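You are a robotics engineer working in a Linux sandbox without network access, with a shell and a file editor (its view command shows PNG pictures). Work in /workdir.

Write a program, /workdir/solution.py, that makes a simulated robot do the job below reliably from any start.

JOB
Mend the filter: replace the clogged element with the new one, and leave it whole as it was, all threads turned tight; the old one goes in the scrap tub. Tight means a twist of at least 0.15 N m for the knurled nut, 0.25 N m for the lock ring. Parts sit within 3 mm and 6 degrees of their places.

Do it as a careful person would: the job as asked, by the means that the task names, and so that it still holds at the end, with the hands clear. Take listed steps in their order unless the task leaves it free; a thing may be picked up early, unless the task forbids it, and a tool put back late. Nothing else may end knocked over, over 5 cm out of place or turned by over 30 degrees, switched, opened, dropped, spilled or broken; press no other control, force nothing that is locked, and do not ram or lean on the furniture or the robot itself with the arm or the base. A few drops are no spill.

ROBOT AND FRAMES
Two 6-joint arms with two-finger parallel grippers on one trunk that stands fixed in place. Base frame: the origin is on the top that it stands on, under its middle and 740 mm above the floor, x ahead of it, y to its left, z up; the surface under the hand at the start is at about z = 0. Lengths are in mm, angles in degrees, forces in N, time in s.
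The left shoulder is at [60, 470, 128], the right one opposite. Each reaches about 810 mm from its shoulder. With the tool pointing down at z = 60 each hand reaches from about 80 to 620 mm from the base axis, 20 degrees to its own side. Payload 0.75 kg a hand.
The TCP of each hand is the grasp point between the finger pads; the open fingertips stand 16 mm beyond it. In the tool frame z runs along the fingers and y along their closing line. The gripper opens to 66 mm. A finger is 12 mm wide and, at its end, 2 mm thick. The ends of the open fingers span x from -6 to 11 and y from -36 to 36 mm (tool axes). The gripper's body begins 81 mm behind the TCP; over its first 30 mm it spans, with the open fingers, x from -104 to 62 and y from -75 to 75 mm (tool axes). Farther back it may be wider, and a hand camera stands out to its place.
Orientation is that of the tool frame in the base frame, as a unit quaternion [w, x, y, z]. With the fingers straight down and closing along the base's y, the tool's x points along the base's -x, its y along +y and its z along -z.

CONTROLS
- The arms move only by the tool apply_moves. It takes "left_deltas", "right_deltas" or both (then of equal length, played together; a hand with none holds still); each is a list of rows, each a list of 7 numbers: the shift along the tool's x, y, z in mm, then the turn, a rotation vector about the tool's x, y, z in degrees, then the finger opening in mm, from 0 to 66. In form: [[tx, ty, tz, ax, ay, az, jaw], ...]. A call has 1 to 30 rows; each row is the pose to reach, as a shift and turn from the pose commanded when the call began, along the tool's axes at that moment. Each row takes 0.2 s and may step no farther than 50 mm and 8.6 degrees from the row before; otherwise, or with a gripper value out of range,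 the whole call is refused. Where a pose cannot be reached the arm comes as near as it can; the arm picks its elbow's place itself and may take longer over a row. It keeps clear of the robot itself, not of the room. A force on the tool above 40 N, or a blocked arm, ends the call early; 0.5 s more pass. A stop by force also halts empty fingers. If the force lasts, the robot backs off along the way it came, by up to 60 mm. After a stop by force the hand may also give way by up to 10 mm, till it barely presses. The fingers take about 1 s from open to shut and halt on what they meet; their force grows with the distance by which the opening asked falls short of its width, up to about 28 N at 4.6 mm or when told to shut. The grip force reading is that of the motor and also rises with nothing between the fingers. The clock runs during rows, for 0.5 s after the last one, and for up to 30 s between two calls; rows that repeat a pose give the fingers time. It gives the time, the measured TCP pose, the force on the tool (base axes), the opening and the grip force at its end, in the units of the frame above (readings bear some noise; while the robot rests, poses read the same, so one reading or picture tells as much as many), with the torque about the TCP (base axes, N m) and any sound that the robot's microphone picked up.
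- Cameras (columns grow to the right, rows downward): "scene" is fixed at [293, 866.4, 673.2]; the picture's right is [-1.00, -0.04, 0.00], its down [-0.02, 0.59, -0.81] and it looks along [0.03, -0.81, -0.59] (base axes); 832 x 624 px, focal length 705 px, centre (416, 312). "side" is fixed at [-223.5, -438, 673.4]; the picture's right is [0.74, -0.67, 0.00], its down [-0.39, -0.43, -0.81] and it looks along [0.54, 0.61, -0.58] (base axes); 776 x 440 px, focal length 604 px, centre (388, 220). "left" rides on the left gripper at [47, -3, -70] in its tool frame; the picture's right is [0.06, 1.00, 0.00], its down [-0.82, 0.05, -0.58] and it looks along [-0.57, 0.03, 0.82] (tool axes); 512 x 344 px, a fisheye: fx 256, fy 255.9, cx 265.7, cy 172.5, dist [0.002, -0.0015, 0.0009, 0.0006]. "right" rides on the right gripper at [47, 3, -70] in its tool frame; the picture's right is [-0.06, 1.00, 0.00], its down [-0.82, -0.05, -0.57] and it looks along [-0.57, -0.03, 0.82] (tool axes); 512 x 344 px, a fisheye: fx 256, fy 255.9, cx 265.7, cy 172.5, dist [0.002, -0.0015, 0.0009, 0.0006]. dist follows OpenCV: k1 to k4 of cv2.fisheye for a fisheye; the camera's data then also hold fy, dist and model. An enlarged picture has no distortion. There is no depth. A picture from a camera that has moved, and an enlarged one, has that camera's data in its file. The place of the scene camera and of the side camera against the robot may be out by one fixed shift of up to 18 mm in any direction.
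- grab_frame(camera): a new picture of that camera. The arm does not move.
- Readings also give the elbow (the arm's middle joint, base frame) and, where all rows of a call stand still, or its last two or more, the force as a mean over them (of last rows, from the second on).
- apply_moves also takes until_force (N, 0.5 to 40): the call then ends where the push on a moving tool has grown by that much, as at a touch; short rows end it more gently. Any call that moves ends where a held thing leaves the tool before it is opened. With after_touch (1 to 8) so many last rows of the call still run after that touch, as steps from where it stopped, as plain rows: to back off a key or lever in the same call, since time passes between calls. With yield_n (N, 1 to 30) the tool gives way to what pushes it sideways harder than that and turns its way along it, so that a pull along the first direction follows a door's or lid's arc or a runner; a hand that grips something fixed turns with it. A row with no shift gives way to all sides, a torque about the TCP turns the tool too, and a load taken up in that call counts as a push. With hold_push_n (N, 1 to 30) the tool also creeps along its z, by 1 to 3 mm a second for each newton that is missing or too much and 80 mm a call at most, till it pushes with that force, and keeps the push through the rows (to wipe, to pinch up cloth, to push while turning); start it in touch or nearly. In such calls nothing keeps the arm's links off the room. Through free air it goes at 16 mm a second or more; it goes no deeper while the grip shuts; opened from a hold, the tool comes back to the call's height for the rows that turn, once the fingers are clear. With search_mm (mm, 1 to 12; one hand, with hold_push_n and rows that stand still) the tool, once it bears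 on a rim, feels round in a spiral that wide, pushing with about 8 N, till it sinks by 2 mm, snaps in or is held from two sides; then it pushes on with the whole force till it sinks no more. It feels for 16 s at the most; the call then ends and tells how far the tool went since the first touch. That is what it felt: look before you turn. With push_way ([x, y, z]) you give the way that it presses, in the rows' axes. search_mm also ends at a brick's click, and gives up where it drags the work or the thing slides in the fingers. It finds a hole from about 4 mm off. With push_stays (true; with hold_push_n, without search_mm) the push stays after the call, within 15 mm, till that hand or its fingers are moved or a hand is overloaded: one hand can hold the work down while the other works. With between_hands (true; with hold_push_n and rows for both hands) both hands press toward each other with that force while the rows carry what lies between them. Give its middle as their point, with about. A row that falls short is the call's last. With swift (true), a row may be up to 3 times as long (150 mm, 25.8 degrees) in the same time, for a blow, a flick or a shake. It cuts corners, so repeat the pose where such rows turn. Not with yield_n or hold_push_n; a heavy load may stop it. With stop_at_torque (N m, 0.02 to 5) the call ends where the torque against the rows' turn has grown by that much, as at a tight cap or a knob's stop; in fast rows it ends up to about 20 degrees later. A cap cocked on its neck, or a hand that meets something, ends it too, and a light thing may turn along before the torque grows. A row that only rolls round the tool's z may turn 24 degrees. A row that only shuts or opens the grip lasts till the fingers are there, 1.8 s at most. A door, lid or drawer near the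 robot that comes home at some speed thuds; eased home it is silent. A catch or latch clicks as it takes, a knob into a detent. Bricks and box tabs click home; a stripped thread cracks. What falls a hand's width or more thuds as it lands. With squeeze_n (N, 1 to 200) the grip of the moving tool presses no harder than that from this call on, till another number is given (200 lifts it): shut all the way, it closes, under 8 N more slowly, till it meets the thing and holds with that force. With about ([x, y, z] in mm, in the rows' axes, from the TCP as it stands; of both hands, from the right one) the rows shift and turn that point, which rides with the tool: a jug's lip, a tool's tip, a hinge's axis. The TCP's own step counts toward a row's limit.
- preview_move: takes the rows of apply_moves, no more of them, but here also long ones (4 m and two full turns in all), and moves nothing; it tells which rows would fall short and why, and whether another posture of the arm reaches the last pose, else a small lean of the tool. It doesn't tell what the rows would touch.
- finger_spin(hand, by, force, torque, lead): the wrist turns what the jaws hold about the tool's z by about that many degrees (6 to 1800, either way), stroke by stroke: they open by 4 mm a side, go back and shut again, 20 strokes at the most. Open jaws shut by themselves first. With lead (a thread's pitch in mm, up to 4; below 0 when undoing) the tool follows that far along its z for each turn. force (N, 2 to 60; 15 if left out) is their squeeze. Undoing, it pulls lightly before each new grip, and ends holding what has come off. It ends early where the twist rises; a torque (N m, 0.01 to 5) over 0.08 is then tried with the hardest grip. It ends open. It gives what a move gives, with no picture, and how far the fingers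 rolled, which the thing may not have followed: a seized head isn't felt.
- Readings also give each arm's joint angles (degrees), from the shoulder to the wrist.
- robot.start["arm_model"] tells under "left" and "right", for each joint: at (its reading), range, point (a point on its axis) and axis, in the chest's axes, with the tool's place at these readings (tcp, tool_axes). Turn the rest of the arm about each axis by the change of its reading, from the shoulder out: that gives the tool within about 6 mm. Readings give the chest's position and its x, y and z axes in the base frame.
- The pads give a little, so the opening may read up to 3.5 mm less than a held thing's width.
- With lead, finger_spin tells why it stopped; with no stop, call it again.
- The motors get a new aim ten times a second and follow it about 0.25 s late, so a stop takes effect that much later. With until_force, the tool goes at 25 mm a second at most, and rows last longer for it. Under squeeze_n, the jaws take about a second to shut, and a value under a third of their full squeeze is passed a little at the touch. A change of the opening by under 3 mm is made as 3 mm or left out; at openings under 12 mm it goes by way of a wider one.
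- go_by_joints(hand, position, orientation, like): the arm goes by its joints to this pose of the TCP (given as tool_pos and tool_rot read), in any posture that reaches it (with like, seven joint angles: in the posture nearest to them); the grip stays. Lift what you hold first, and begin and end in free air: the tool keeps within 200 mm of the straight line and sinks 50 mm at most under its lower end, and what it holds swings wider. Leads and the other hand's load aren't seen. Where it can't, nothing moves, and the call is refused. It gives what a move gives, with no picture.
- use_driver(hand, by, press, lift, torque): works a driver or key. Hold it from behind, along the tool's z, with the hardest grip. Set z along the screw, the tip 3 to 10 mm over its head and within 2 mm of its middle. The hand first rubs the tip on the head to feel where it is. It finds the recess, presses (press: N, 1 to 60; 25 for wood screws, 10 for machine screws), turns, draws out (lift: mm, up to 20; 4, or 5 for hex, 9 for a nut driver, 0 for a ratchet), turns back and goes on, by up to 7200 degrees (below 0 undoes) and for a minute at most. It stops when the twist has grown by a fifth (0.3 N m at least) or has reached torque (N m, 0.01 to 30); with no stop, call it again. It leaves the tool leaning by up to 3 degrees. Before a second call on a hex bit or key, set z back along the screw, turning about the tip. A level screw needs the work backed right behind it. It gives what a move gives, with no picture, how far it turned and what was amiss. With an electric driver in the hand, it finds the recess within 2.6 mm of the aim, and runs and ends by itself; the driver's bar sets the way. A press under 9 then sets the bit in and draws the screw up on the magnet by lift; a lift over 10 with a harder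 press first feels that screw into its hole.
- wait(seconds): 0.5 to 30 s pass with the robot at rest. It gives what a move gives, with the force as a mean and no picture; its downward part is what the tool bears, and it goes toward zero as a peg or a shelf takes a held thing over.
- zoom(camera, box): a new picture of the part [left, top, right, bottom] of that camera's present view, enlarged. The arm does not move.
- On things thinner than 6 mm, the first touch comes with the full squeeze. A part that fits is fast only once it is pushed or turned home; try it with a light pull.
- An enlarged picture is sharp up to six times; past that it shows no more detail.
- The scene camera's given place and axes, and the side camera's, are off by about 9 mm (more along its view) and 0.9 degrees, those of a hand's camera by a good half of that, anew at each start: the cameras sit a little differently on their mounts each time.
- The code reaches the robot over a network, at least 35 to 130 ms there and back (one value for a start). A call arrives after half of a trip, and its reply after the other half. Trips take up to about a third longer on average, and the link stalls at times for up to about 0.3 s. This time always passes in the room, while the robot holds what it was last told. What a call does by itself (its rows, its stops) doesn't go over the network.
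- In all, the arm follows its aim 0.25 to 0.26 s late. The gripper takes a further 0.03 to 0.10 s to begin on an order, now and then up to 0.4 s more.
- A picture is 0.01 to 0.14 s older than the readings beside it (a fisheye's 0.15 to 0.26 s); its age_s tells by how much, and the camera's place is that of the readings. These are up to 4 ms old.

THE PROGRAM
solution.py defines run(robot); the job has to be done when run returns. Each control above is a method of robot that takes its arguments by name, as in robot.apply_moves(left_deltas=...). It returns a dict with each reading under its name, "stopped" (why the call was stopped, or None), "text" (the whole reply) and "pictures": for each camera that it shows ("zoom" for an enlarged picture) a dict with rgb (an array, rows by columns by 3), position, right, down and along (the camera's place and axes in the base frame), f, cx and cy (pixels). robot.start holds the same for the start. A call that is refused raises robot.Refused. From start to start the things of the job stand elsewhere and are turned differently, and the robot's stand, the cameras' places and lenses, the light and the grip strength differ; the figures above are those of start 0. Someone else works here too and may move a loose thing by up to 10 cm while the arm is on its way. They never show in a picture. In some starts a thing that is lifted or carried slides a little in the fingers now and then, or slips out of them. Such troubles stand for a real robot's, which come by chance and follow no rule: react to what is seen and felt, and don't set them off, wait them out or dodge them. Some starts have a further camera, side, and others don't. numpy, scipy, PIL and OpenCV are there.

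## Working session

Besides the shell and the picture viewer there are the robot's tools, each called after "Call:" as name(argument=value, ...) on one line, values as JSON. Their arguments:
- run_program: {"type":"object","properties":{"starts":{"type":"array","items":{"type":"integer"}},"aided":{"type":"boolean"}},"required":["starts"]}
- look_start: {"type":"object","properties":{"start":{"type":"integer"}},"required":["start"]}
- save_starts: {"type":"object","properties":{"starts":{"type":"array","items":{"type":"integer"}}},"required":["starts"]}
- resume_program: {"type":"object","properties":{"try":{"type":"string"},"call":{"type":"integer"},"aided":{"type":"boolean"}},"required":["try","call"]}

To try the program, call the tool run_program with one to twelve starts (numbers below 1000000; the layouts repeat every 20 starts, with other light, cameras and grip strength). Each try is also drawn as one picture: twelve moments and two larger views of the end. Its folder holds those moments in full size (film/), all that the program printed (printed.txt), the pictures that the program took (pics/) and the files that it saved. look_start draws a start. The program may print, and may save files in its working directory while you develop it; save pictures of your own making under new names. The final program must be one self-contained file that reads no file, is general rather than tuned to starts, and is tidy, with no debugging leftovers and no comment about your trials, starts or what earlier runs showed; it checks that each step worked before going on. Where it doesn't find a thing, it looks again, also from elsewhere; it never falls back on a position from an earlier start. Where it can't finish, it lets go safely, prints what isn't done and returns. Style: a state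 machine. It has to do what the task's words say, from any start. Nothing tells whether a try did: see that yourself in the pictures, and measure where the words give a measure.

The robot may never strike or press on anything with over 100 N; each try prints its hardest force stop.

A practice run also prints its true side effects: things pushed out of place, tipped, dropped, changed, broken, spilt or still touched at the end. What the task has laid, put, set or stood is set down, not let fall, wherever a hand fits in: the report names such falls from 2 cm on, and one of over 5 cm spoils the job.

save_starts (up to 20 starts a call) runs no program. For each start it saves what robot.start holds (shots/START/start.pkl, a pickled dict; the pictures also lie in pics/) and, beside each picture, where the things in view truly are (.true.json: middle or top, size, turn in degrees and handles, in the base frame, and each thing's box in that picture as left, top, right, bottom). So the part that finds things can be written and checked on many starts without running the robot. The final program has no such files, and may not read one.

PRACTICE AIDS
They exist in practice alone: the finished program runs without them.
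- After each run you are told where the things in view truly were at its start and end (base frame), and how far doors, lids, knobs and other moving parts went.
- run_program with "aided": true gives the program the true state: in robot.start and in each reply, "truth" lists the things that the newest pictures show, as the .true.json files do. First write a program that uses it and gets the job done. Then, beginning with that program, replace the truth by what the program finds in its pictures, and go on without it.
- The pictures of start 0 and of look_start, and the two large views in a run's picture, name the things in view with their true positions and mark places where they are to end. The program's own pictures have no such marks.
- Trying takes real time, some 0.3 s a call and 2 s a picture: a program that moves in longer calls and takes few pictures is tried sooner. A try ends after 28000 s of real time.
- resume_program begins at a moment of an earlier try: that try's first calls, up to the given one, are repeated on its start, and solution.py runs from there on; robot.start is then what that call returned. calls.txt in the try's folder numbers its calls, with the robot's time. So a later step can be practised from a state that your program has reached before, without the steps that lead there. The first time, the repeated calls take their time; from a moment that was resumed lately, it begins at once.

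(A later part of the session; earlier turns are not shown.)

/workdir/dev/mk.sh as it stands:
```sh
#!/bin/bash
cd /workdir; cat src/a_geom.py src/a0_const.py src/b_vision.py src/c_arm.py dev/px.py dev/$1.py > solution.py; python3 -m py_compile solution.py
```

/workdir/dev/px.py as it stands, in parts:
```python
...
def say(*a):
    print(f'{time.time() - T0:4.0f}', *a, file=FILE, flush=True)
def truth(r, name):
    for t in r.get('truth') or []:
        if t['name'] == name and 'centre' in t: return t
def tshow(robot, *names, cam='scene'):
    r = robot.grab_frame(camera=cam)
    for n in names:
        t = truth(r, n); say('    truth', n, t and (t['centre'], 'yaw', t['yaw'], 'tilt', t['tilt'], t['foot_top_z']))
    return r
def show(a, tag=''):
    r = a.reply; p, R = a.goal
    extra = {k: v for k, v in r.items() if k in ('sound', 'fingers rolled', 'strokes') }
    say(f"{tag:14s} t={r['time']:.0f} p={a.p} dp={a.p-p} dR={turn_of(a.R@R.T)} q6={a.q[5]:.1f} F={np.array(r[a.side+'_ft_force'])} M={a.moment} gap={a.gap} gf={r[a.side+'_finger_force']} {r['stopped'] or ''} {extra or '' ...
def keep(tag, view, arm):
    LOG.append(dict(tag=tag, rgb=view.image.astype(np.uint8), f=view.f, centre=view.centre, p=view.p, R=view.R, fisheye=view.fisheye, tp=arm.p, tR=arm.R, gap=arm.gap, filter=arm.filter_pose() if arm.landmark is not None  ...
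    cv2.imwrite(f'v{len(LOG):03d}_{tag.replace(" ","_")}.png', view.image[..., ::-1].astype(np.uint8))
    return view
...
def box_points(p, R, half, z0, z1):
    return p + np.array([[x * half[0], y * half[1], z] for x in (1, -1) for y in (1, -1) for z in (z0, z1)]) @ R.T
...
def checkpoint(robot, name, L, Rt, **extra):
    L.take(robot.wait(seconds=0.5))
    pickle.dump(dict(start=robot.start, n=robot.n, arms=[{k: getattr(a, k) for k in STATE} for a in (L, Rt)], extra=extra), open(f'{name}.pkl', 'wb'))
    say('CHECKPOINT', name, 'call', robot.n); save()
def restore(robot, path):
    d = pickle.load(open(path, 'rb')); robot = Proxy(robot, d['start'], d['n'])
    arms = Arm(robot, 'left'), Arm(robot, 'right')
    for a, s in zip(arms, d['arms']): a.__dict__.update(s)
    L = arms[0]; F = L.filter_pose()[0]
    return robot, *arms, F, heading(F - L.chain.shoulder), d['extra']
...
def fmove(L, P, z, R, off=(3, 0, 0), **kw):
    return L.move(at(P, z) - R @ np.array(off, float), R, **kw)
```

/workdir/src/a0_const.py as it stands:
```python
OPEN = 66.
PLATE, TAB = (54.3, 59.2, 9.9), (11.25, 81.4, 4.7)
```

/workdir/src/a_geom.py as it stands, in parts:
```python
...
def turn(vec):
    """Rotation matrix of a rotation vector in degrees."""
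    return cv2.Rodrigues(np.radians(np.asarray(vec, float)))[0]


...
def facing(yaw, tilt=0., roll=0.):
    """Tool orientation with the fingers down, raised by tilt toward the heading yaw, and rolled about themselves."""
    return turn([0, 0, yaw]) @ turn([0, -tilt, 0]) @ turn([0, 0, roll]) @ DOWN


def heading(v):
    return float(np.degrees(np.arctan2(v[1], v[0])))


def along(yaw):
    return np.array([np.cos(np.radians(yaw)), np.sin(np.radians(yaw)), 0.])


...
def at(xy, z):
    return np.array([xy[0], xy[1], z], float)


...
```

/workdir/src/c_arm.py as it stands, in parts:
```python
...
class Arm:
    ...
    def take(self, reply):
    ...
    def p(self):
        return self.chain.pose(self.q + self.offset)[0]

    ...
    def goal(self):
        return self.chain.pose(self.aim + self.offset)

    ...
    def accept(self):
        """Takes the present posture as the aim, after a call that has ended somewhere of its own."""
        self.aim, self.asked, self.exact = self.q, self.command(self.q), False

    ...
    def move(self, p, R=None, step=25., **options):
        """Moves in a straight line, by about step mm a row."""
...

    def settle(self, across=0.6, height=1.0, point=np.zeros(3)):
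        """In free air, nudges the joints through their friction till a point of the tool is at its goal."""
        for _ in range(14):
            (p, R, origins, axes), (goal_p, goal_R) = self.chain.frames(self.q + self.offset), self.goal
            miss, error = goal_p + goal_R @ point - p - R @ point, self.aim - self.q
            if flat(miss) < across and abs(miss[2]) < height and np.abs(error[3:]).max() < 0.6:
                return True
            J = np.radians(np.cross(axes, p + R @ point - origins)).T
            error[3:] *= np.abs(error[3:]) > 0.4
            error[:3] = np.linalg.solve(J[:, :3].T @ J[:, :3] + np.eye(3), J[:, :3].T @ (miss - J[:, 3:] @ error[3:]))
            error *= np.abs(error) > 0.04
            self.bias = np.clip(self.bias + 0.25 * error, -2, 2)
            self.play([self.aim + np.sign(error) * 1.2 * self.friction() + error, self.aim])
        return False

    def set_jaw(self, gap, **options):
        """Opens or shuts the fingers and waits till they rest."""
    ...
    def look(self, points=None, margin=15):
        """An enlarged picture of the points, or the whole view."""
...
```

```bash
cd /workdir && python3 - <<'E'
s=open('src/c_arm.py').read()
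s=s.replace('''    def settle(''','''    def roll(self, angle, step=23., **options):
        """Rolls the wrist; with the fingers down, an angle above 0 turns anticlockwise as seen from above."""
        count = int(abs(angle) / step) + 1
        rows = [[0., 0., 0., 0., 0., float(-angle * min(k / count, 1)), float(self.jaw)] for k in range(1, count + 2)]
        if self.take(self.robot.apply_moves(**{f'{self.side}_deltas': rows}, **options))['stopped']:
            self.accept()
            return False
        self.asked = self.asked[0], self.asked[1] @ turn([0, 0, -angle])
        self.aim = self.aim - np.eye(6)[5] * angle * np.sign(self.chain.axes[5] @ self.chain.tool[:, 2])
        return True

    def settle(''')
open('src/c_arm.py','w').write(s)
E
cat > dev/e10.py <<'E'
def run(robot):
    robot, L, Rt, F, yaw, _ = restore(robot, '/workdir/runs/016_start4/bowloff.pkl')
    O = (0, 0, 0); z = 157.5
    R = facing(yaw, 0, -150)
    fmove(L, F, 190, R, O); L.set_jaw(36); fmove(L, F, z, R, O, step=6); L.settle()
    keep('nut', L.look(box_points(F, np.eye(3), (25, 25), 120, 152)), L)
    for k in range(14):
        L.set_jaw(0, squeeze_n=20); show(L, 'grip')
        if k == 0:
            for j in range(10): L.roll(1); show(L, f'  {j}')
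            tshow(robot, 'knurled nut', cam='left')
            L.roll(290)
        else: L.roll(150); L.roll(150)
        show(L, f'stroke {k}'); t = truth(tshow(robot, 'knurled nut', cam='left'), 'knurled nut')
        z = t['centre'][2] + 12
        z0 = L.p[2]; R1 = L.goal[1]; fmove(L, F, z + 7, R1, O, step=4); rise = L.p[2] - z0; say('rise', rise)
        if rise > 3: break
        fmove(L, F, z, R1, O, step=4)
        L.set_jaw(36); L.roll(-150); L.roll(-150); show(L, 'back'); L.settle(1, 1)
    fmove(L, F, 190, R1, O, step=6); tshow(robot, 'knurled nut', cam='left')
    R = facing(yaw); fmove(L, F, 190, R, O)
    keep('nut held', L.look(box_points(F, np.eye(3), (25, 25), 120, 190)), L)
    spots = dict(nut=[300, 250], baffle=[240, 240], seal=[180, 230], old=[200, 150])
    def park(name, zt, O):
        P = np.array([*spots[name], 0.]); R = facing(heading(P - L.chain.shoulder))
        fmove(L, P, 190, R, O); fmove(L, P, zt + 12, R, O); keep(name + ' low', L.look(box_points(P, np.eye(3), (25, 25), 0, zt + 12)), L)
        fmove(L, P, zt - 2, R, O, step=2); show(L, 'down'); L.set_jaw(45); fmove(L, P, 80, R, O)
        keep(name + ' parked', L.look(box_points(P, np.eye(3), (25, 25), 0, 30)), L); tshow(robot, 'knurled nut', 'baffle disc', 'end seal', 'clogged element', cam='left')
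        fmove(L, P, 190, R, O)
    park('nut', 18.5, O)
    O = (3, 0, 0)
    for name, zt, foot, tn in (('baffle', 144.5, 127, 'baffle disc'), ('seal', 136, 118, 'end seal'), ('old', 112, 82, 'clogged element')):
        R = facing(yaw); fmove(L, F, 190, R, O); L.set_jaw(50)
        keep(name + ' stack', L.look(box_points(F, np.eye(3), (25, 25), 80, 152)), L)
        fmove(L, F, zt, R, O, step=6); L.settle(); L.set_jaw(0, squeeze_n=12); show(L, 'grip ' + name)
        fmove(L, F, zt + 10, R, O, step=3); show(L, 'up'); tshow(robot, tn, cam='left')
        fmove(L, F, zt + 160 - foot, R, O, step=6); show(L, 'up'); tshow(robot, tn, cam='left')
        keep(name + ' held', L.look(box_points(F, np.eye(3), (25, 25), 120, 200)), L)
        park(name, zt - foot, O)
    fmove(L, F, 190, facing(yaw), O); keep('bare', L.look(box_points(F, np.eye(3), (25, 25), 60, 152)), L)
    L.move(at(F - 110 * along(yaw), 190), facing(yaw)); L.move(at(F - 55 * along(yaw), 130), facing(yaw, 30)); keep('bare side', L.look(box_points(F, np.eye(3), (30, 30), 50, 155)), L)
    L.move(at(F - 110 * along(yaw), 200), facing(yaw))
    checkpoint(robot, 'apart', L, Rt)
E
dev/mk.sh e10
```

```text
(no output)
```

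Call:
resume_program(try="016_start4", call=196, aided=true)

```text
start 4: the program ran to its end; ended at 699 s after 231 calls; force stops 0; side effects: none; picture: runs/017_start4/film.png
truly, at the start (base frame, mm): swirl vane middle [320.0, 50.0, 76.0], turned -90.0 degrees; new element middle [292.0, -149.0, 18.0], turned -142.0 degrees; end seal middle [320.0, 50.0, 122.0], turned -90.0 degrees; baffle disc middle [320.0, 50.0, 133.0], turned -90.0 degrees; clear filter bowl middle [320.0, 50.0, 120.0], turned -90.0 degrees; lock ring middle [320.0, 50.0, 64.0], turned -90.0 degrees; bowl guard middle [320.0, 50.0, 121.0], turned -90.0 degrees; clogged element middle [320.0, 50.0, 100.0], turned -90.0 degrees; scrap tub top [350.0, -280.0, 4.0], turned -90.0 degrees; scrap tub middle [350.0, -280.0, 23.0], turned -90.0 degrees
truly, at the end (base frame, mm): swirl vane middle [320.0, 50.0, 76.0], turned -90.0 degrees; new element middle [292.0, -149.0, 18.0], turned -142.0 degrees; end seal middle [178.0, 228.0, 5.0], turned -95.0 degrees; baffle disc middle [237.0, 238.0, 6.0], turned -88.0 degrees; clear filter bowl middle [199.0, 369.0, 56.0], turned -67.0 degrees; knurled nut middle [299.0, 246.0, 7.0], turned 15.0 degrees; lock ring middle [199.0, 369.0, 10.0], turned -10.0 degrees; bowl guard middle [330.0, 398.0, 46.0], turned -47.0 degrees; clogged element middle [199.0, 150.0, 18.0], turned -98.0 degrees; scrap tub top [350.0, -280.0, 4.0], turned -90.0 degrees; scrap tub middle [350.0, -280.0, 23.0], turned -90.0 degrees
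```

```bash
cd /workdir; d=$(ls -d runs/* | tail -1); echo $d; cut -c1-190 $d/log.txt | grep -v -e 'sight' -e settle -e None | head -130; tail -2 $d/calls.txt
```

```text
runs/017_start4
 353 grip           t=382 p=[322.39  52.07 156.05] dp=[ 0.11  0.03 -1.45] dR=[ 0.07 -0.17  0.28] q6=-152.9 F=[ 4.1 -5.   2.3] M=[ 0.17 -0.02  0.06] gap=22.7 gf=18.7  
 354   0            t=383 p=[322.29  52.07 156.05] dp=[ 0.01  0.03 -1.45] dR=[ 0.06 -0.17 -0.25] q6=-152.4 F=[-2.8  5.4 -1. ] M=[-0.16 -0.04 -0.02] gap=22.5 gf=18.8  
 355   1            t=384 p=[322.19  52.17 156.04] dp=[-0.09  0.14 -1.46] dR=[ 0.08 -0.07 -0.41] q6=-151.6 F=[-3.1  3.2  0. ] M=[-0.06 -0.1  -0.08] gap=22.5 gf=18.8  
 355   2            t=385 p=[322.19  52.06 156.05] dp=[-0.09  0.04 -1.45] dR=[ 0.18 -0.1  -0.35] q6=-150.5 F=[-2.4  2.9 -1.1] M=[-0.12 -0.06 -0.15] gap=22.5 gf=18.7  
 356   3            t=386 p=[322.19  52.06 156.05] dp=[-0.09  0.04 -1.45] dR=[ 0.17 -0.1  -0.19] q6=-149.4 F=[-2.   3.8  0.1] M=[-0.14  0.01 -0.14] gap=22.5 gf=18.3  
 357   4            t=387 p=[322.19  52.06 156.05] dp=[-0.09  0.04 -1.45] dR=[ 0.16 -0.1  -0.46] q6=-148.7 F=[ 2.3 -3.2  2.5] M=[ 0.    0.19 -0.18] gap=22.5 gf=18.1  
 358   5            t=389 p=[322.19  52.06 156.05] dp=[-0.09  0.04 -1.45] dR=[ 0.14 -0.1  -0.41] q6=-147.6 F=[-1.2  4.7  0.5] M=[-0.2   0.04 -0.2 ] gap=22.5 gf=17.8  
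 360   6            t=390 p=[322.19  52.06 156.15] dp=[-0.09  0.04 -1.35] dR=[ 0.24 -0.13 -0.24] q6=-146.4 F=[-3.3  6.  -0.2] M=[-0.21  0.   -0.18] gap=22.4 gf=18.7  
 360   7            t=391 p=[322.19  51.96 156.05] dp=[-0.09 -0.06 -1.45] dR=[ 0.23 -0.13 -0.54] q6=-145.7 F=[ 2.3 -3.3  2.1] M=[ 0.09  0.14 -0.19] gap=22.4 gf=18.1  
 361   8            t=392 p=[322.19  51.96 156.05] dp=[-0.09 -0.06 -1.45] dR=[ 0.22 -0.13 -0.37] q6=-144.5 F=[ 2.5 -2.7  2.2] M=[ 0.03  0.18 -0.16] gap=22.4 gf=17.6  
 363   9            t=393 p=[322.19  51.96 156.05] dp=[-0.09 -0.06 -1.45] dR=[ 0.21 -0.13 -0.43] q6=-143.6 F=[ 2.7 -4.5  3.2] M=[ 0.29 -0.06 -0.15] gap=22.4 gf=18.0  
 365     truth knurled nut ([320.0, 50.0, 145.0], 'yaw', -85.0, 'tilt', 0, [139.0, 152.0])
 368 stroke 0       t=396 p=[322.38  52.17 157.14] dp=[ 0.1   0.07 -0.36] dR=[ 0.12 -0.04 -0.52] q6=146.2 F=[-2.   6.3  0.2] M=[-0.05 -0.23 -0.1 ] gap=22.4 gf=18.1  
 369     truth knurled nut ([320.0, 50.0, 146.0], 'yaw', -155.0, 'tilt', 0, [140.0, 153.0])
 371 rise 0.07742259945953833
 375 back           t=405 p=[322.89  52.36 155.36] dp=[ 0.63  0.39 -2.64] dR=[ 0.42 -0.16  0.76] q6=-152.4 F=[-0.3  0.4 -1.3] M=[-0.04  0.04  0.06] gap=36.4 gf=0.0  
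 380 grip           t=414 p=[323.19  51.56 158.56] dp=[ 0.92 -0.41  0.56] dR=[-0.07 -0.25 -0.07] q6=-153.3 F=[ 1.7 -2.6 -0.1] M=[ 0.05  0.04 -0.03] gap=23.7 gf=19.3  
 384 stroke 1       t=418 p=[322.28  50.86 159.36] dp=[ 0.01 -1.17  1.36] dR=[-0.29 -0.28 -0.51] q6=146.3 F=[-1.   1.6  0. ] M=[-0.05 -0.1  -0.09] gap=23.4 gf=18.6  
 386     truth knurled nut ([320.0, 50.0, 147.0], 'yaw', 147.0, 'tilt', 0, [140.0, 153.0])
 387 rise 2.0850003743515515
 390 back           t=427 p=[321.99  51.76 161.96] dp=[-0.27 -0.21  2.96] dR=[-0.22 -0.33  0.05] q6=-153.1 F=[-2.7  1.7 -0.7] M=[-0.01  0.03  0.09] gap=35.6 gf=0.0  
 395 grip           t=435 p=[322.39  52.27 158.44] dp=[ 0.13  0.3  -0.56] dR=[-0.01 -0.03 -0.07] q6=-153.4 F=[ 0.1 -0.8 -0.3] M=[-0.15  0.02 -0.03] gap=23.9 gf=18.5  
 402 stroke 2       t=440 p=[322.19  51.96 159.35] dp=[-0.09 -0.07  0.35] dR=[ 0.04 -0.12 -0.35] q6=146.5 F=[ 1.7 -0.8 -0.5] M=[-0.07  0.11 -0.06] gap=23.9 gf=19.0  
 404     truth knurled nut ([320.0, 50.0, 148.0], 'yaw', 98.0, 'tilt', 0, [141.0, 154.0])
 405 rise 0.8867449871415545
 411 back           t=448 p=[322.49  52.66 162.36] dp=[0.23 0.69 2.36] dR=[ 0.03 -0.28  0.42] q6=-152.8 F=[-0.5  0.7 -0.7] M=[0.05 0.07 0.04] gap=36.0 gf=0.0  
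 416 grip           t=454 p=[321.39  52.66 159.64] dp=[-0.87  0.7  -0.36] dR=[ 0.25  0.02 -0.42] q6=-153.6 F=[ 2.3 -2.3  1.1] M=[0.04 0.17 0.  ] gap=23.8 gf=19.8  
 422 stroke 3       t=459 p=[322.29  52.77 160.64] dp=[0.02 0.74 0.64] dR=[ 0.2   0.04 -0.34] q6=146.4 F=[-1.3  2.3  0.9] M=[-0.11  0.06 -0.06] gap=23.7 gf=18.9  
 423     truth knurled nut ([320.0, 50.0, 149.0], 'yaw', 37.0, 'tilt', 0, [142.0, 155.0])
 424 rise 0.2752964304278862
 429 back           t=468 p=[322.59  51.76 160.65] dp=[ 0.33 -0.21 -0.35] dR=[ 0.07 -0.17  0.05] q6=-153.2 F=[ 1.4 -1.9  0.4] M=[0.06 0.06 0.04] gap=35.7 gf=0.1  
 431 grip           t=470 p=[322.29  52.06 160.75] dp=[ 0.03  0.09 -0.25] dR=[ 0.21 -0.09  0.06] q6=-153.1 F=[ 2.2 -1.8  1.5] M=[ 0.17  0.12 -0.04] gap=22.5 gf=18.1  
 438 stroke 4       t=474 p=[322.09  52.06 161.43] dp=[-0.18  0.03  0.43] dR=[ 0.04  0.04 -0.33] q6=146.4 F=[ 3.4 -6.5  3.2] M=[ 0.08  0.24 -0.07] gap=22.5 gf=17.7  
 439     truth knurled nut ([320.0, 50.0, 150.0], 'yaw', -24.0, 'tilt', 0, [143.0, 156.0])
 441 rise 0.0920366412203748
 446 back           t=483 p=[322.6   52.76 163.27] dp=[0.34 0.79 1.27] dR=[ 0.15 -0.31 -0.05] q6=-153.3 F=[-0.7  2.2  0.1] M=[-0.02 -0.04  0.06] gap=35.6 gf=0.0  
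 455 grip           t=494 p=[322.49  52.06 162.23] dp=[0.23 0.09 0.23] dR=[ 0.14  0.05 -0.15] q6=-153.4 F=[ 1.8 -3.2  1. ] M=[0.11 0.14 0.03] gap=23.9 gf=18.9  
 462 stroke 5       t=499 p=[322.19  52.06 162.94] dp=[-0.08  0.03  0.94] dR=[ 0.12 -0.04 -0.65] q6=146.1 F=[ 0.3  0.6 -0.7] M=[ 0.02  0.16 -0.04] gap=23.9 gf=19.1  
 463     truth knurled nut ([320.0, 50.0, 150.0], 'yaw', -83.0, 'tilt', 0, [144.0, 157.0])
 464 rise 0.09736651856457001
 469 back           t=507 p=[322.99  51.95 162.06] dp=[ 0.73 -0.01  0.06] dR=[ 0.18 -0.21  0.2 ] q6=-153.0 F=[ 0.5 -2.   0.1] M=[-0.09 -0.01  0.05] gap=36.0 gf=0.1  
 471 grip           t=510 p=[322.39  52.16 162.05] dp=[0.13 0.19 0.05] dR=[ 0.21 -0.09 -0.16] q6=-153.4 F=[ 1.6 -1.2  1.4] M=[0.07 0.12 0.  ] gap=23.8 gf=17.3  
 476 stroke 6       t=514 p=[322.39  52.26 162.74] dp=[0.12 0.23 0.74] dR=[ 0.12 -0.04 -0.49] q6=146.3 F=[-1.7  1.8  0.6] M=[-0.04  0.12 -0.09] gap=23.7 gf=19.8  
 478     truth knurled nut ([320.0, 50.0, 151.0], 'yaw', -145.0, 'tilt', 0, [145.0, 158.0])
 479 rise 2.0963110149884017
 484 back           t=524 p=[322.7   52.45 162.56] dp=[ 0.44  0.49 -0.44] dR=[ 0.29 -0.24  0.32] q6=-152.9 F=[-2.5  2.8 -2.8] M=[-0.07  0.01  0.07] gap=36.4 gf=0.1  
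 486 grip           t=526 p=[322.99  51.66 162.55] dp=[ 0.73 -0.31 -0.45] dR=[ 0.07 -0.17 -0.05] q6=-153.3 F=[-0.1  0.4  1.2] M=[-0.15  0.04 -0.03] gap=23.7 gf=19.1  
 491 stroke 7       t=531 p=[322.78  50.65 165.26] dp=[ 0.51 -1.38  2.26] dR=[-0.29 -0.28 -0.48] q6=146.3 F=[ 1.5 -3.9  0.5] M=[ 0.01  0.04 -0.1 ] gap=23.2 gf=18.2  
 493     truth knurled nut ([321.0, 50.0, 154.0], 'yaw', 149.0, 'tilt', 0, [147.0, 161.0])
 494 rise 6.687587543306535
 497     truth knurled nut ([320.0, 51.0, 179.0], 'yaw', 149.0, 'tilt', 0, [172.0, 186.0])
 518 down           t=553 p=[300.06 249.15  17.51] dp=[ 0.07 -0.86  1.01] dR=[-0.01 -0.12 -0.31] q6=-3.4 F=[-0.7  0.4  3.3] M=[-0.04  0.09 -0.04] gap=23.2 gf=17.8  
 524     truth knurled nut ([299.0, 246.0, 7.0], 'yaw', 15.0, 'tilt', 0, [0.0, 13.0])
 524     truth baffle disc ([321.0, 50.0, 133.0], 'yaw', -93.0, 'tilt', 0, [127.0, 139.0])
 524     truth clogged element ([320.0, 50.0, 100.0], 'yaw', -90.0, 'tilt', 0, [82.0, 118.0])
 538 grip baffle    t=578 p=[324.36  49.26 144.47] dp=[ 0.5  -0.23 -0.03] dR=[ 0.06 -0.35 -0.2 ] q6=-3.3 F=[-0.6  0.6 -0.2] M=[ 0.04 -0.01 -0.03] gap=33.9 gf=9.6  
 540 up             t=580 p=[324.37  48.75 153.27] dp=[ 0.51 -0.74 -1.23] dR=[ 0.06 -0.35 -0.15] q6=-3.3 F=[ 4.8 -6.3  4.4] M=[ 0.12  0.04 -0.01] gap=33.9 gf=9.6  
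 541     truth baffle disc ([321.0, 49.0, 142.0], 'yaw', -93.0, 'tilt', 0, [136.0, 148.0])
 542 up             t=581 p=[323.79  48.51 179.86] dp=[-0.08 -0.98  2.36] dR=[-0.14 -0.23 -0.02] q6=-3.2 F=[ 1.9 -4.6  2.4] M=[0.06 0.07 0.03] gap=33.9 gf=9.5  
 544     truth baffle disc ([320.0, 49.0, 167.0], 'yaw', -93.0, 'tilt', 0, [161.0, 173.0])
 556 down           t=592 p=[241.17 237.32  17.08] dp=[-0.68 -0.32  1.58] dR=[-0.14 -0.11 -0.54] q6=-3.7 F=[-0.6 -1.2  3.2] M=[ 0.03 -0.01  0.04] gap=33.9 gf=9.9  
 561     truth knurled nut ([299.0, 246.0, 7.0], 'yaw', 15.0, 'tilt', 0, [0.0, 13.0])
 561     truth baffle disc ([237.0, 238.0, 6.0], 'yaw', -88.0, 'tilt', 0, [0.0, 12.0])
 561     truth end seal ([320.0, 50.0, 123.0], 'yaw', -90.0, 'tilt', 0, [118.0, 127.0])
 561     truth clogged element ([320.0, 50.0, 100.0], 'yaw', -90.0, 'tilt', 0, [82.0, 118.0])
 578 grip seal      t=617 p=[323.75  49.88 135.74] dp=[-0.12  0.39 -0.26] dR=[ 0.14  0.01 -0.23] q6=-3.5 F=[ 0.3 -1.3  0. ] M=[0.05 0.08 0.01] gap=25.8 gf=10.3  
 579 up             t=619 p=[323.87  49.87 147.56] dp=[0.   0.37 1.56] dR=[ 0.18 -0.15 -0.18] q6=-3.4 F=[0.4 0.5 0.2] M=[ 0.06  0.04 -0.01] gap=25.8 gf=9.5  
 581     truth end seal ([320.0, 49.0, 134.0], 'yaw', -90.0, 'tilt', 0, [130.0, 139.0])
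 583 up             t=621 p=[324.29  48.72 179.37] dp=[ 0.42 -0.78  1.37] dR=[-0.19 -0.33 -0.19] q6=-3.4 F=[ 3.5 -5.5  2. ] M=[ 0.02  0.08 -0.04] gap=25.8 gf=9.8  
 584     truth end seal ([321.0, 49.0, 166.0], 'yaw', -90.0, 'tilt', 1, [162.0, 171.0])
 597 down           t=633 p=[181.37 228.89  17.35] dp=[0.03 1.57 1.35] dR=[ 0.14 -0.08 -0.27] q6=-3.5 F=[-1.   1.2  0.3] M=[0.   0.04 0.02] gap=25.8 gf=9.5  
 601     truth knurled nut ([299.0, 246.0, 7.0], 'yaw', 15.0, 'tilt', 0, [0.0, 13.0])
 601     truth baffle disc ([237.0, 238.0, 6.0], 'yaw', -88.0, 'tilt', 0, [0.0, 12.0])
 601     truth end seal ([178.0, 228.0, 5.0], 'yaw', -95.0, 'tilt', 0, [0.0, 9.0])
 601     truth clogged element ([320.0, 50.0, 100.0], 'yaw', -90.0, 'tilt', 0, [82.0, 118.0])
 618 grip old       t=660 p=[323.5   49.87 112.28] dp=[-0.36  0.38  0.28] dR=[ 0.27 -0.19 -0.34] q6=-3.4 F=[-2.1  3.4  0. ] M=[-0.07 -0.04 -0.03] gap=26.6 gf=9.8  
 620 up             t=662 p=[323.52  49.18 121.66] dp=[-0.35 -0.31 -0.34] dR=[-0.08 -0.12 -0.3 ] q6=-3.5 F=[ 1.3 -3.6 -0.5] M=[0.05 0.02 0.02] gap=26.6 gf=9.4  
 621     truth clogged element ([320.0, 50.0, 110.0], 'yaw', -90.0, 'tilt', 0, [92.0, 128.0])
 624 up             t=666 p=[323.89  50.69 193.37] dp=[0.02 1.2  3.37] dR=[ 0.12 -0.24 -0.11] q6=-3.4 F=[-4.4  7.7 -2.6] M=[-0.11  0.01 -0.06] gap=26.6 gf=10.2  
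 625     truth clogged element ([320.0, 51.0, 182.0], 'yaw', -89.0, 'tilt', 0, [163.0, 200.0])
 637 down           t=676 p=[202.18 148.7   29.8 ] dp=[0.98 1.44 1.8 ] dR=[ 0.13 -0.03 -0.15] q6=-3.5 F=[0.7 0.3 2.4] M=[ 0.07 -0.05  0.01] gap=26.6 gf=10.3  
 642     truth knurled nut ([299.0, 246.0, 7.0], 'yaw', 15.0, 'tilt', 0, [0.0, 13.0])
 642     truth baffle disc ([237.0, 238.0, 6.0], 'yaw', -88.0, 'tilt', 0, [0.0, 12.0])
 642     truth end seal ([178.0, 228.0, 5.0], 'yaw', -95.0, 'tilt', 0, [0.0, 9.0])
 642     truth clogged element ([199.0, 150.0, 18.0], 'yaw', -98.0, 'tilt', 0, [0.0, 36.0])
 656 CHECKPOINT apart call 427
426 697.9 s apply_moves
427 699.0 s wait
```

```bash
cd /workdir && ls -la . src dev runs && cat src/a_geom.py src/a0_const.py
```

```text
.:
total 72
drwxr-xr-x  9 agent agent  4096 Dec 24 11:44 .
drwxr-xr-x 22 root  root   4096 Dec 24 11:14 ..
drwxr-xr-x  2 agent agent  4096 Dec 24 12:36 __pycache__
drwxr-xr-x  2 agent agent  4096 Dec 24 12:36 dev
drwxr-xr-x  2 agent agent  4096 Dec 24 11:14 pics
drwxr-xr-x 24 agent agent  4096 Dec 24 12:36 runs
drwxr-xr-x 22 agent agent  4096 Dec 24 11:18 shots
-rw-r--r--  1 agent agent 35026 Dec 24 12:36 solution.py
drwxr-xr-x  2 agent agent  4096 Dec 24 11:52 src
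drwxr-xr-x  3 agent agent  4096 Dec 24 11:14 start0

dev:
total 112
drwxr-xr-x 2 agent agent 4096 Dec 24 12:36 .
drwxr-xr-x 9 agent agent 4096 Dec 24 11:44 ..
-rw-r--r-- 1 agent agent 2251 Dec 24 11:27 cal1.py
-rw-r--r-- 1 agent agent 3033 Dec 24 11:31 cal2.py
-rw-r--r-- 1 agent agent 2071 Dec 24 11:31 cal3.py
-rw-r--r-- 1 agent agent 2286 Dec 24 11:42 cal4.py
-rw-r--r-- 1 agent agent 1408 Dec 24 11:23 e1.py
-rw-r--r-- 1 agent agent 2932 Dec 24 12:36 e10.py
-rw-r--r-- 1 agent agent 1723 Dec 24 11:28 e2.py
-rw-r--r-- 1 agent agent 1165 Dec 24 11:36 e3.py
-rw-r--r-- 1 agent agent 1856 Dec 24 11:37 e4.py
-rw-r--r-- 1 agent agent 1306 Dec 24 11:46 e5.py
-rw-r--r-- 1 agent agent 1867 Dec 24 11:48 e6.py
-rw-r--r-- 1 agent agent 1314 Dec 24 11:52 e7.py
-rw-r--r-- 1 agent agent 1124 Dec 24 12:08 e8.py
-rw-r--r-- 1 agent agent 1728 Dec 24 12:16 e9.py
-rw-r--r-- 1 agent agent 2011 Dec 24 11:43 fing.py
-rw-r--r-- 1 agent agent 1050 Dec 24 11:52 id.py
-rw-r--r-- 1 agent agent  629 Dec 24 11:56 id2.py
-rw-r--r-- 1 agent agent 4221 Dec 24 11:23 lib0.py
-rwxr-xr-x 1 agent agent  157 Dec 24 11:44 mk.sh
-rw-r--r-- 1 agent agent  600 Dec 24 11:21 mos.py
-rw-r--r-- 1 agent agent 1412 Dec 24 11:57 off.py
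-rw-r--r-- 1 agent agent 7110 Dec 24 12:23 px.py
-rw-r--r-- 1 agent agent 1139 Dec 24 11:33 sag.py
-rw-r--r-- 1 agent agent 3405 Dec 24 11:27 vis0.py

runs:
total 96
drwxr-xr-x 24 agent agent 4096 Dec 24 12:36 .
drwxr-xr-x  9 agent agent 4096 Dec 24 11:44 ..
drwxr-xr-x  4 agent agent 4096 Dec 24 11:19 002_start4
drwxr-xr-x  4 agent agent 4096 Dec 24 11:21 003_start0
drwxr-xr-x  4 agent agent 4096 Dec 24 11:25 004_start15
drwxr-xr-x  4 agent agent 4096 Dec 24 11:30 005_start15
drwxr-xr-x  4 agent agent 4096 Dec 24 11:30 005_start4
drwxr-xr-x  4 agent agent 4096 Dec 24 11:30 005_start9
drwxr-xr-x  4 agent agent 4096 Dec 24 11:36 006_start15
drwxr-xr-x  4 agent agent 4096 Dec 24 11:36 006_start4
drwxr-xr-x  4 agent agent 4096 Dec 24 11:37 007_start4
drwxr-xr-x  4 agent agent 4096 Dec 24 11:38 008_start4
drwxr-xr-x  4 agent agent 4096 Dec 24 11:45 009_start4
drwxr-xr-x  4 agent agent 4096 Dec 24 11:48 010_start4
drwxr-xr-x  4 agent agent 4096 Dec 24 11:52 011_start0
drwxr-xr-x  4 agent agent 4096 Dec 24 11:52 011_start15
drwxr-xr-x  4 agent agent 4096 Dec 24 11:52 011_start4
drwxr-xr-x  4 agent agent 4096 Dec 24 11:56 012_start0
drwxr-xr-x  4 agent agent 4096 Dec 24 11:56 012_start15
drwxr-xr-x  4 agent agent 4096 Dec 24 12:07 013_start4
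drwxr-xr-x  4 agent agent 4096 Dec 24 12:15 014_start4
drwxr-xr-x  4 agent agent 4096 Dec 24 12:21 015_start4
drwxr-xr-x  4 agent agent 4096 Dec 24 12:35 016_start4
drwxr-xr-x  4 agent agent 4096 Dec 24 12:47 017_start4

src:
total 44
drwxr-xr-x 2 agent agent  4096 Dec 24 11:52 .
drwxr-xr-x 9 agent agent  4096 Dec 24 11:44 ..
-rw-r--r-- 1 agent agent    62 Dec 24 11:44 a0_const.py
-rw-r--r-- 1 agent agent  4497 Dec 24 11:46 a_geom.py
-rw-r--r-- 1 agent agent 10068 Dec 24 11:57 b_vision.py
-rw-r--r-- 1 agent agent 10357 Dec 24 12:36 c_arm.py
import numpy as np
import cv2

UP = np.array([0., 0., 1.])
DOWN = np.diag([-1., 1., -1.])


# ---------------------------------------------------------------- geometry

def turn(vec):
    """Rotation matrix of a rotation vector in degrees."""
    return cv2.Rodrigues(np.radians(np.asarray(vec, float)))[0]


def turn_of(R):
    """Rotation vector, in degrees, of a rotation matrix."""
    w = np.array([R[2, 1] - R[1, 2], R[0, 2] - R[2, 0], R[1, 0] - R[0, 1]]) / 2
    s, c = np.linalg.norm(w), (np.trace(R) - 1) / 2
    if s < 1e-6 and c < 0:
        return np.degrees(cv2.Rodrigues(R)[0].ravel())
    return np.degrees(w * np.arctan2(s, c) / max(s, 1e-12))


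def from_quat(q):
    w, *v = np.array(q, float) / np.linalg.norm(q)
    s = np.linalg.norm(v)
    return turn(np.array(v) * np.degrees(2 * np.arctan2(s, w)) / max(s, 1e-12))


def to_quat(R):
    v = np.radians(turn_of(R))
    a = np.linalg.norm(v)
    return [float(np.cos(a / 2)), *map(float, v * np.sin(a / 2) / max(a, 1e-12))]


def nearest_rotation(M):
    U, _, V = np.linalg.svd(M)
    return U @ V


def facing(yaw, tilt=0., roll=0.):
    """Tool orientation with the fingers down, raised by tilt toward the heading yaw, and rolled about themselves."""
    return turn([0, 0, yaw]) @ turn([0, -tilt, 0]) @ turn([0, 0, roll]) @ DOWN


def heading(v):
    return float(np.degrees(np.arctan2(v[1], v[0])))


def along(yaw):
    return np.array([np.cos(np.radians(yaw)), np.sin(np.radians(yaw)), 0.])


def wrap(angle):
    return (angle + 180) % 360 - 180


def unit(v):
    return v / (np.linalg.norm(v, axis=-1, keepdims=True) + 1e-12)


def at(xy, z):
    return np.array([xy[0], xy[1], z], float)


def flat(v):
    """Horizontal length."""
    return float(np.hypot(v[0], v[1]))


def solve(residual, x, sigma, soft=None, centre=None, rounds=4):
    """Gauss-Newton fit with a prior of width sigma; residuals beyond soft count ever less.

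    Returns the fit and its information matrix."""
    x, sigma = np.array(x, float), np.asarray(sigma, float)
    centre = np.zeros(len(x)) if centre is None else centre
    steps = np.diag(np.minimum(sigma, 1) * 0.01)
    for _ in range(rounds):
        r = residual(x)
        J = np.array([(residual(x + d) - r) / d.sum() for d in steps]).T
        w = np.ones(len(r)) if soft is None else 1 / (1 + (r / soft) ** 2)
        H = J.T @ (J * w[:, None]) + np.diag(sigma ** -2.)
        x = x - np.linalg.solve(H, J.T @ (w * r) + (x - centre) / sigma ** 2)
    return x, H


class Chain:
    """Kinematics of one arm, from the model that the robot gives."""

    def __init__(self, model, chest):
        self.live = [k for k, a in enumerate(model['axis']) if any(a)]
        self.home = np.array(model['at'])[self.live]
        self.range = np.array(model['range'])[self.live]
        self.points = np.array(model['point'])[self.live] + chest
        self.axes = unit(np.array(model['axis'])[self.live])
        self.tcp = np.array(model['tcp']) + chest
        self.tool = nearest_rotation(np.array(model['tool_axes']).T)
        self.shoulder = self.points[1]

    def frames(self, q):
        R, t, points, axes = np.eye(3), np.zeros(3), [], []
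        for point, axis, angle in zip(self.points, self.axes, q - self.home):
            points.append(R @ point + t)
            axes.append(R @ axis)
            Q = turn(axis * angle)
            t, R = t + R @ (point - Q @ point), R @ Q
        return R @ self.tcp + t, R @ self.tool, np.array(points), np.array(axes)

    def pose(self, q):
        return self.frames(q)[:2]

    def joints(self, p, R, q):
        """Joint angles near q for the pose, or None if there are none."""
        for _ in range(40):
            p1, R1, points, axes = self.frames(q)
            e = np.r_[p - p1, 3 * turn_of(R @ R1.T)]
            if np.abs(e).max() < 0.005:
                return q
            J = np.r_[np.radians(np.cross(axes, p1 - points)).T, 3 * axes.T]
            dq = np.linalg.solve(J.T @ J + 1e-3 * np.eye(6), J.T @ e)
            q = q + dq * min(1, 20 / np.abs(dq).max())
        return None

    def weight(self, q):
        """Rough gravity torque on each joint, in N m."""
        p, R, P, A = self.frames(q)
        masses = ((0.8, 0.3 * P[1] + 0.7 * P[2], 2), (0.8, (P[2] + P[4]) / 2, 3), (0.9, p - R @ [15, 0, 105], 6))
        torque = np.zeros(6)
        for mass, c, n in masses:
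            d = (c - P[:n]) * mass * 9.81e-3
            torque[:n] += d[:, 0] * A[:n, 1] - d[:, 1] * A[:n, 0]
        return torque
OPEN = 66.
PLATE, TAB = (54.3, 59.2, 9.9), (11.25, 81.4, 4.7)
```

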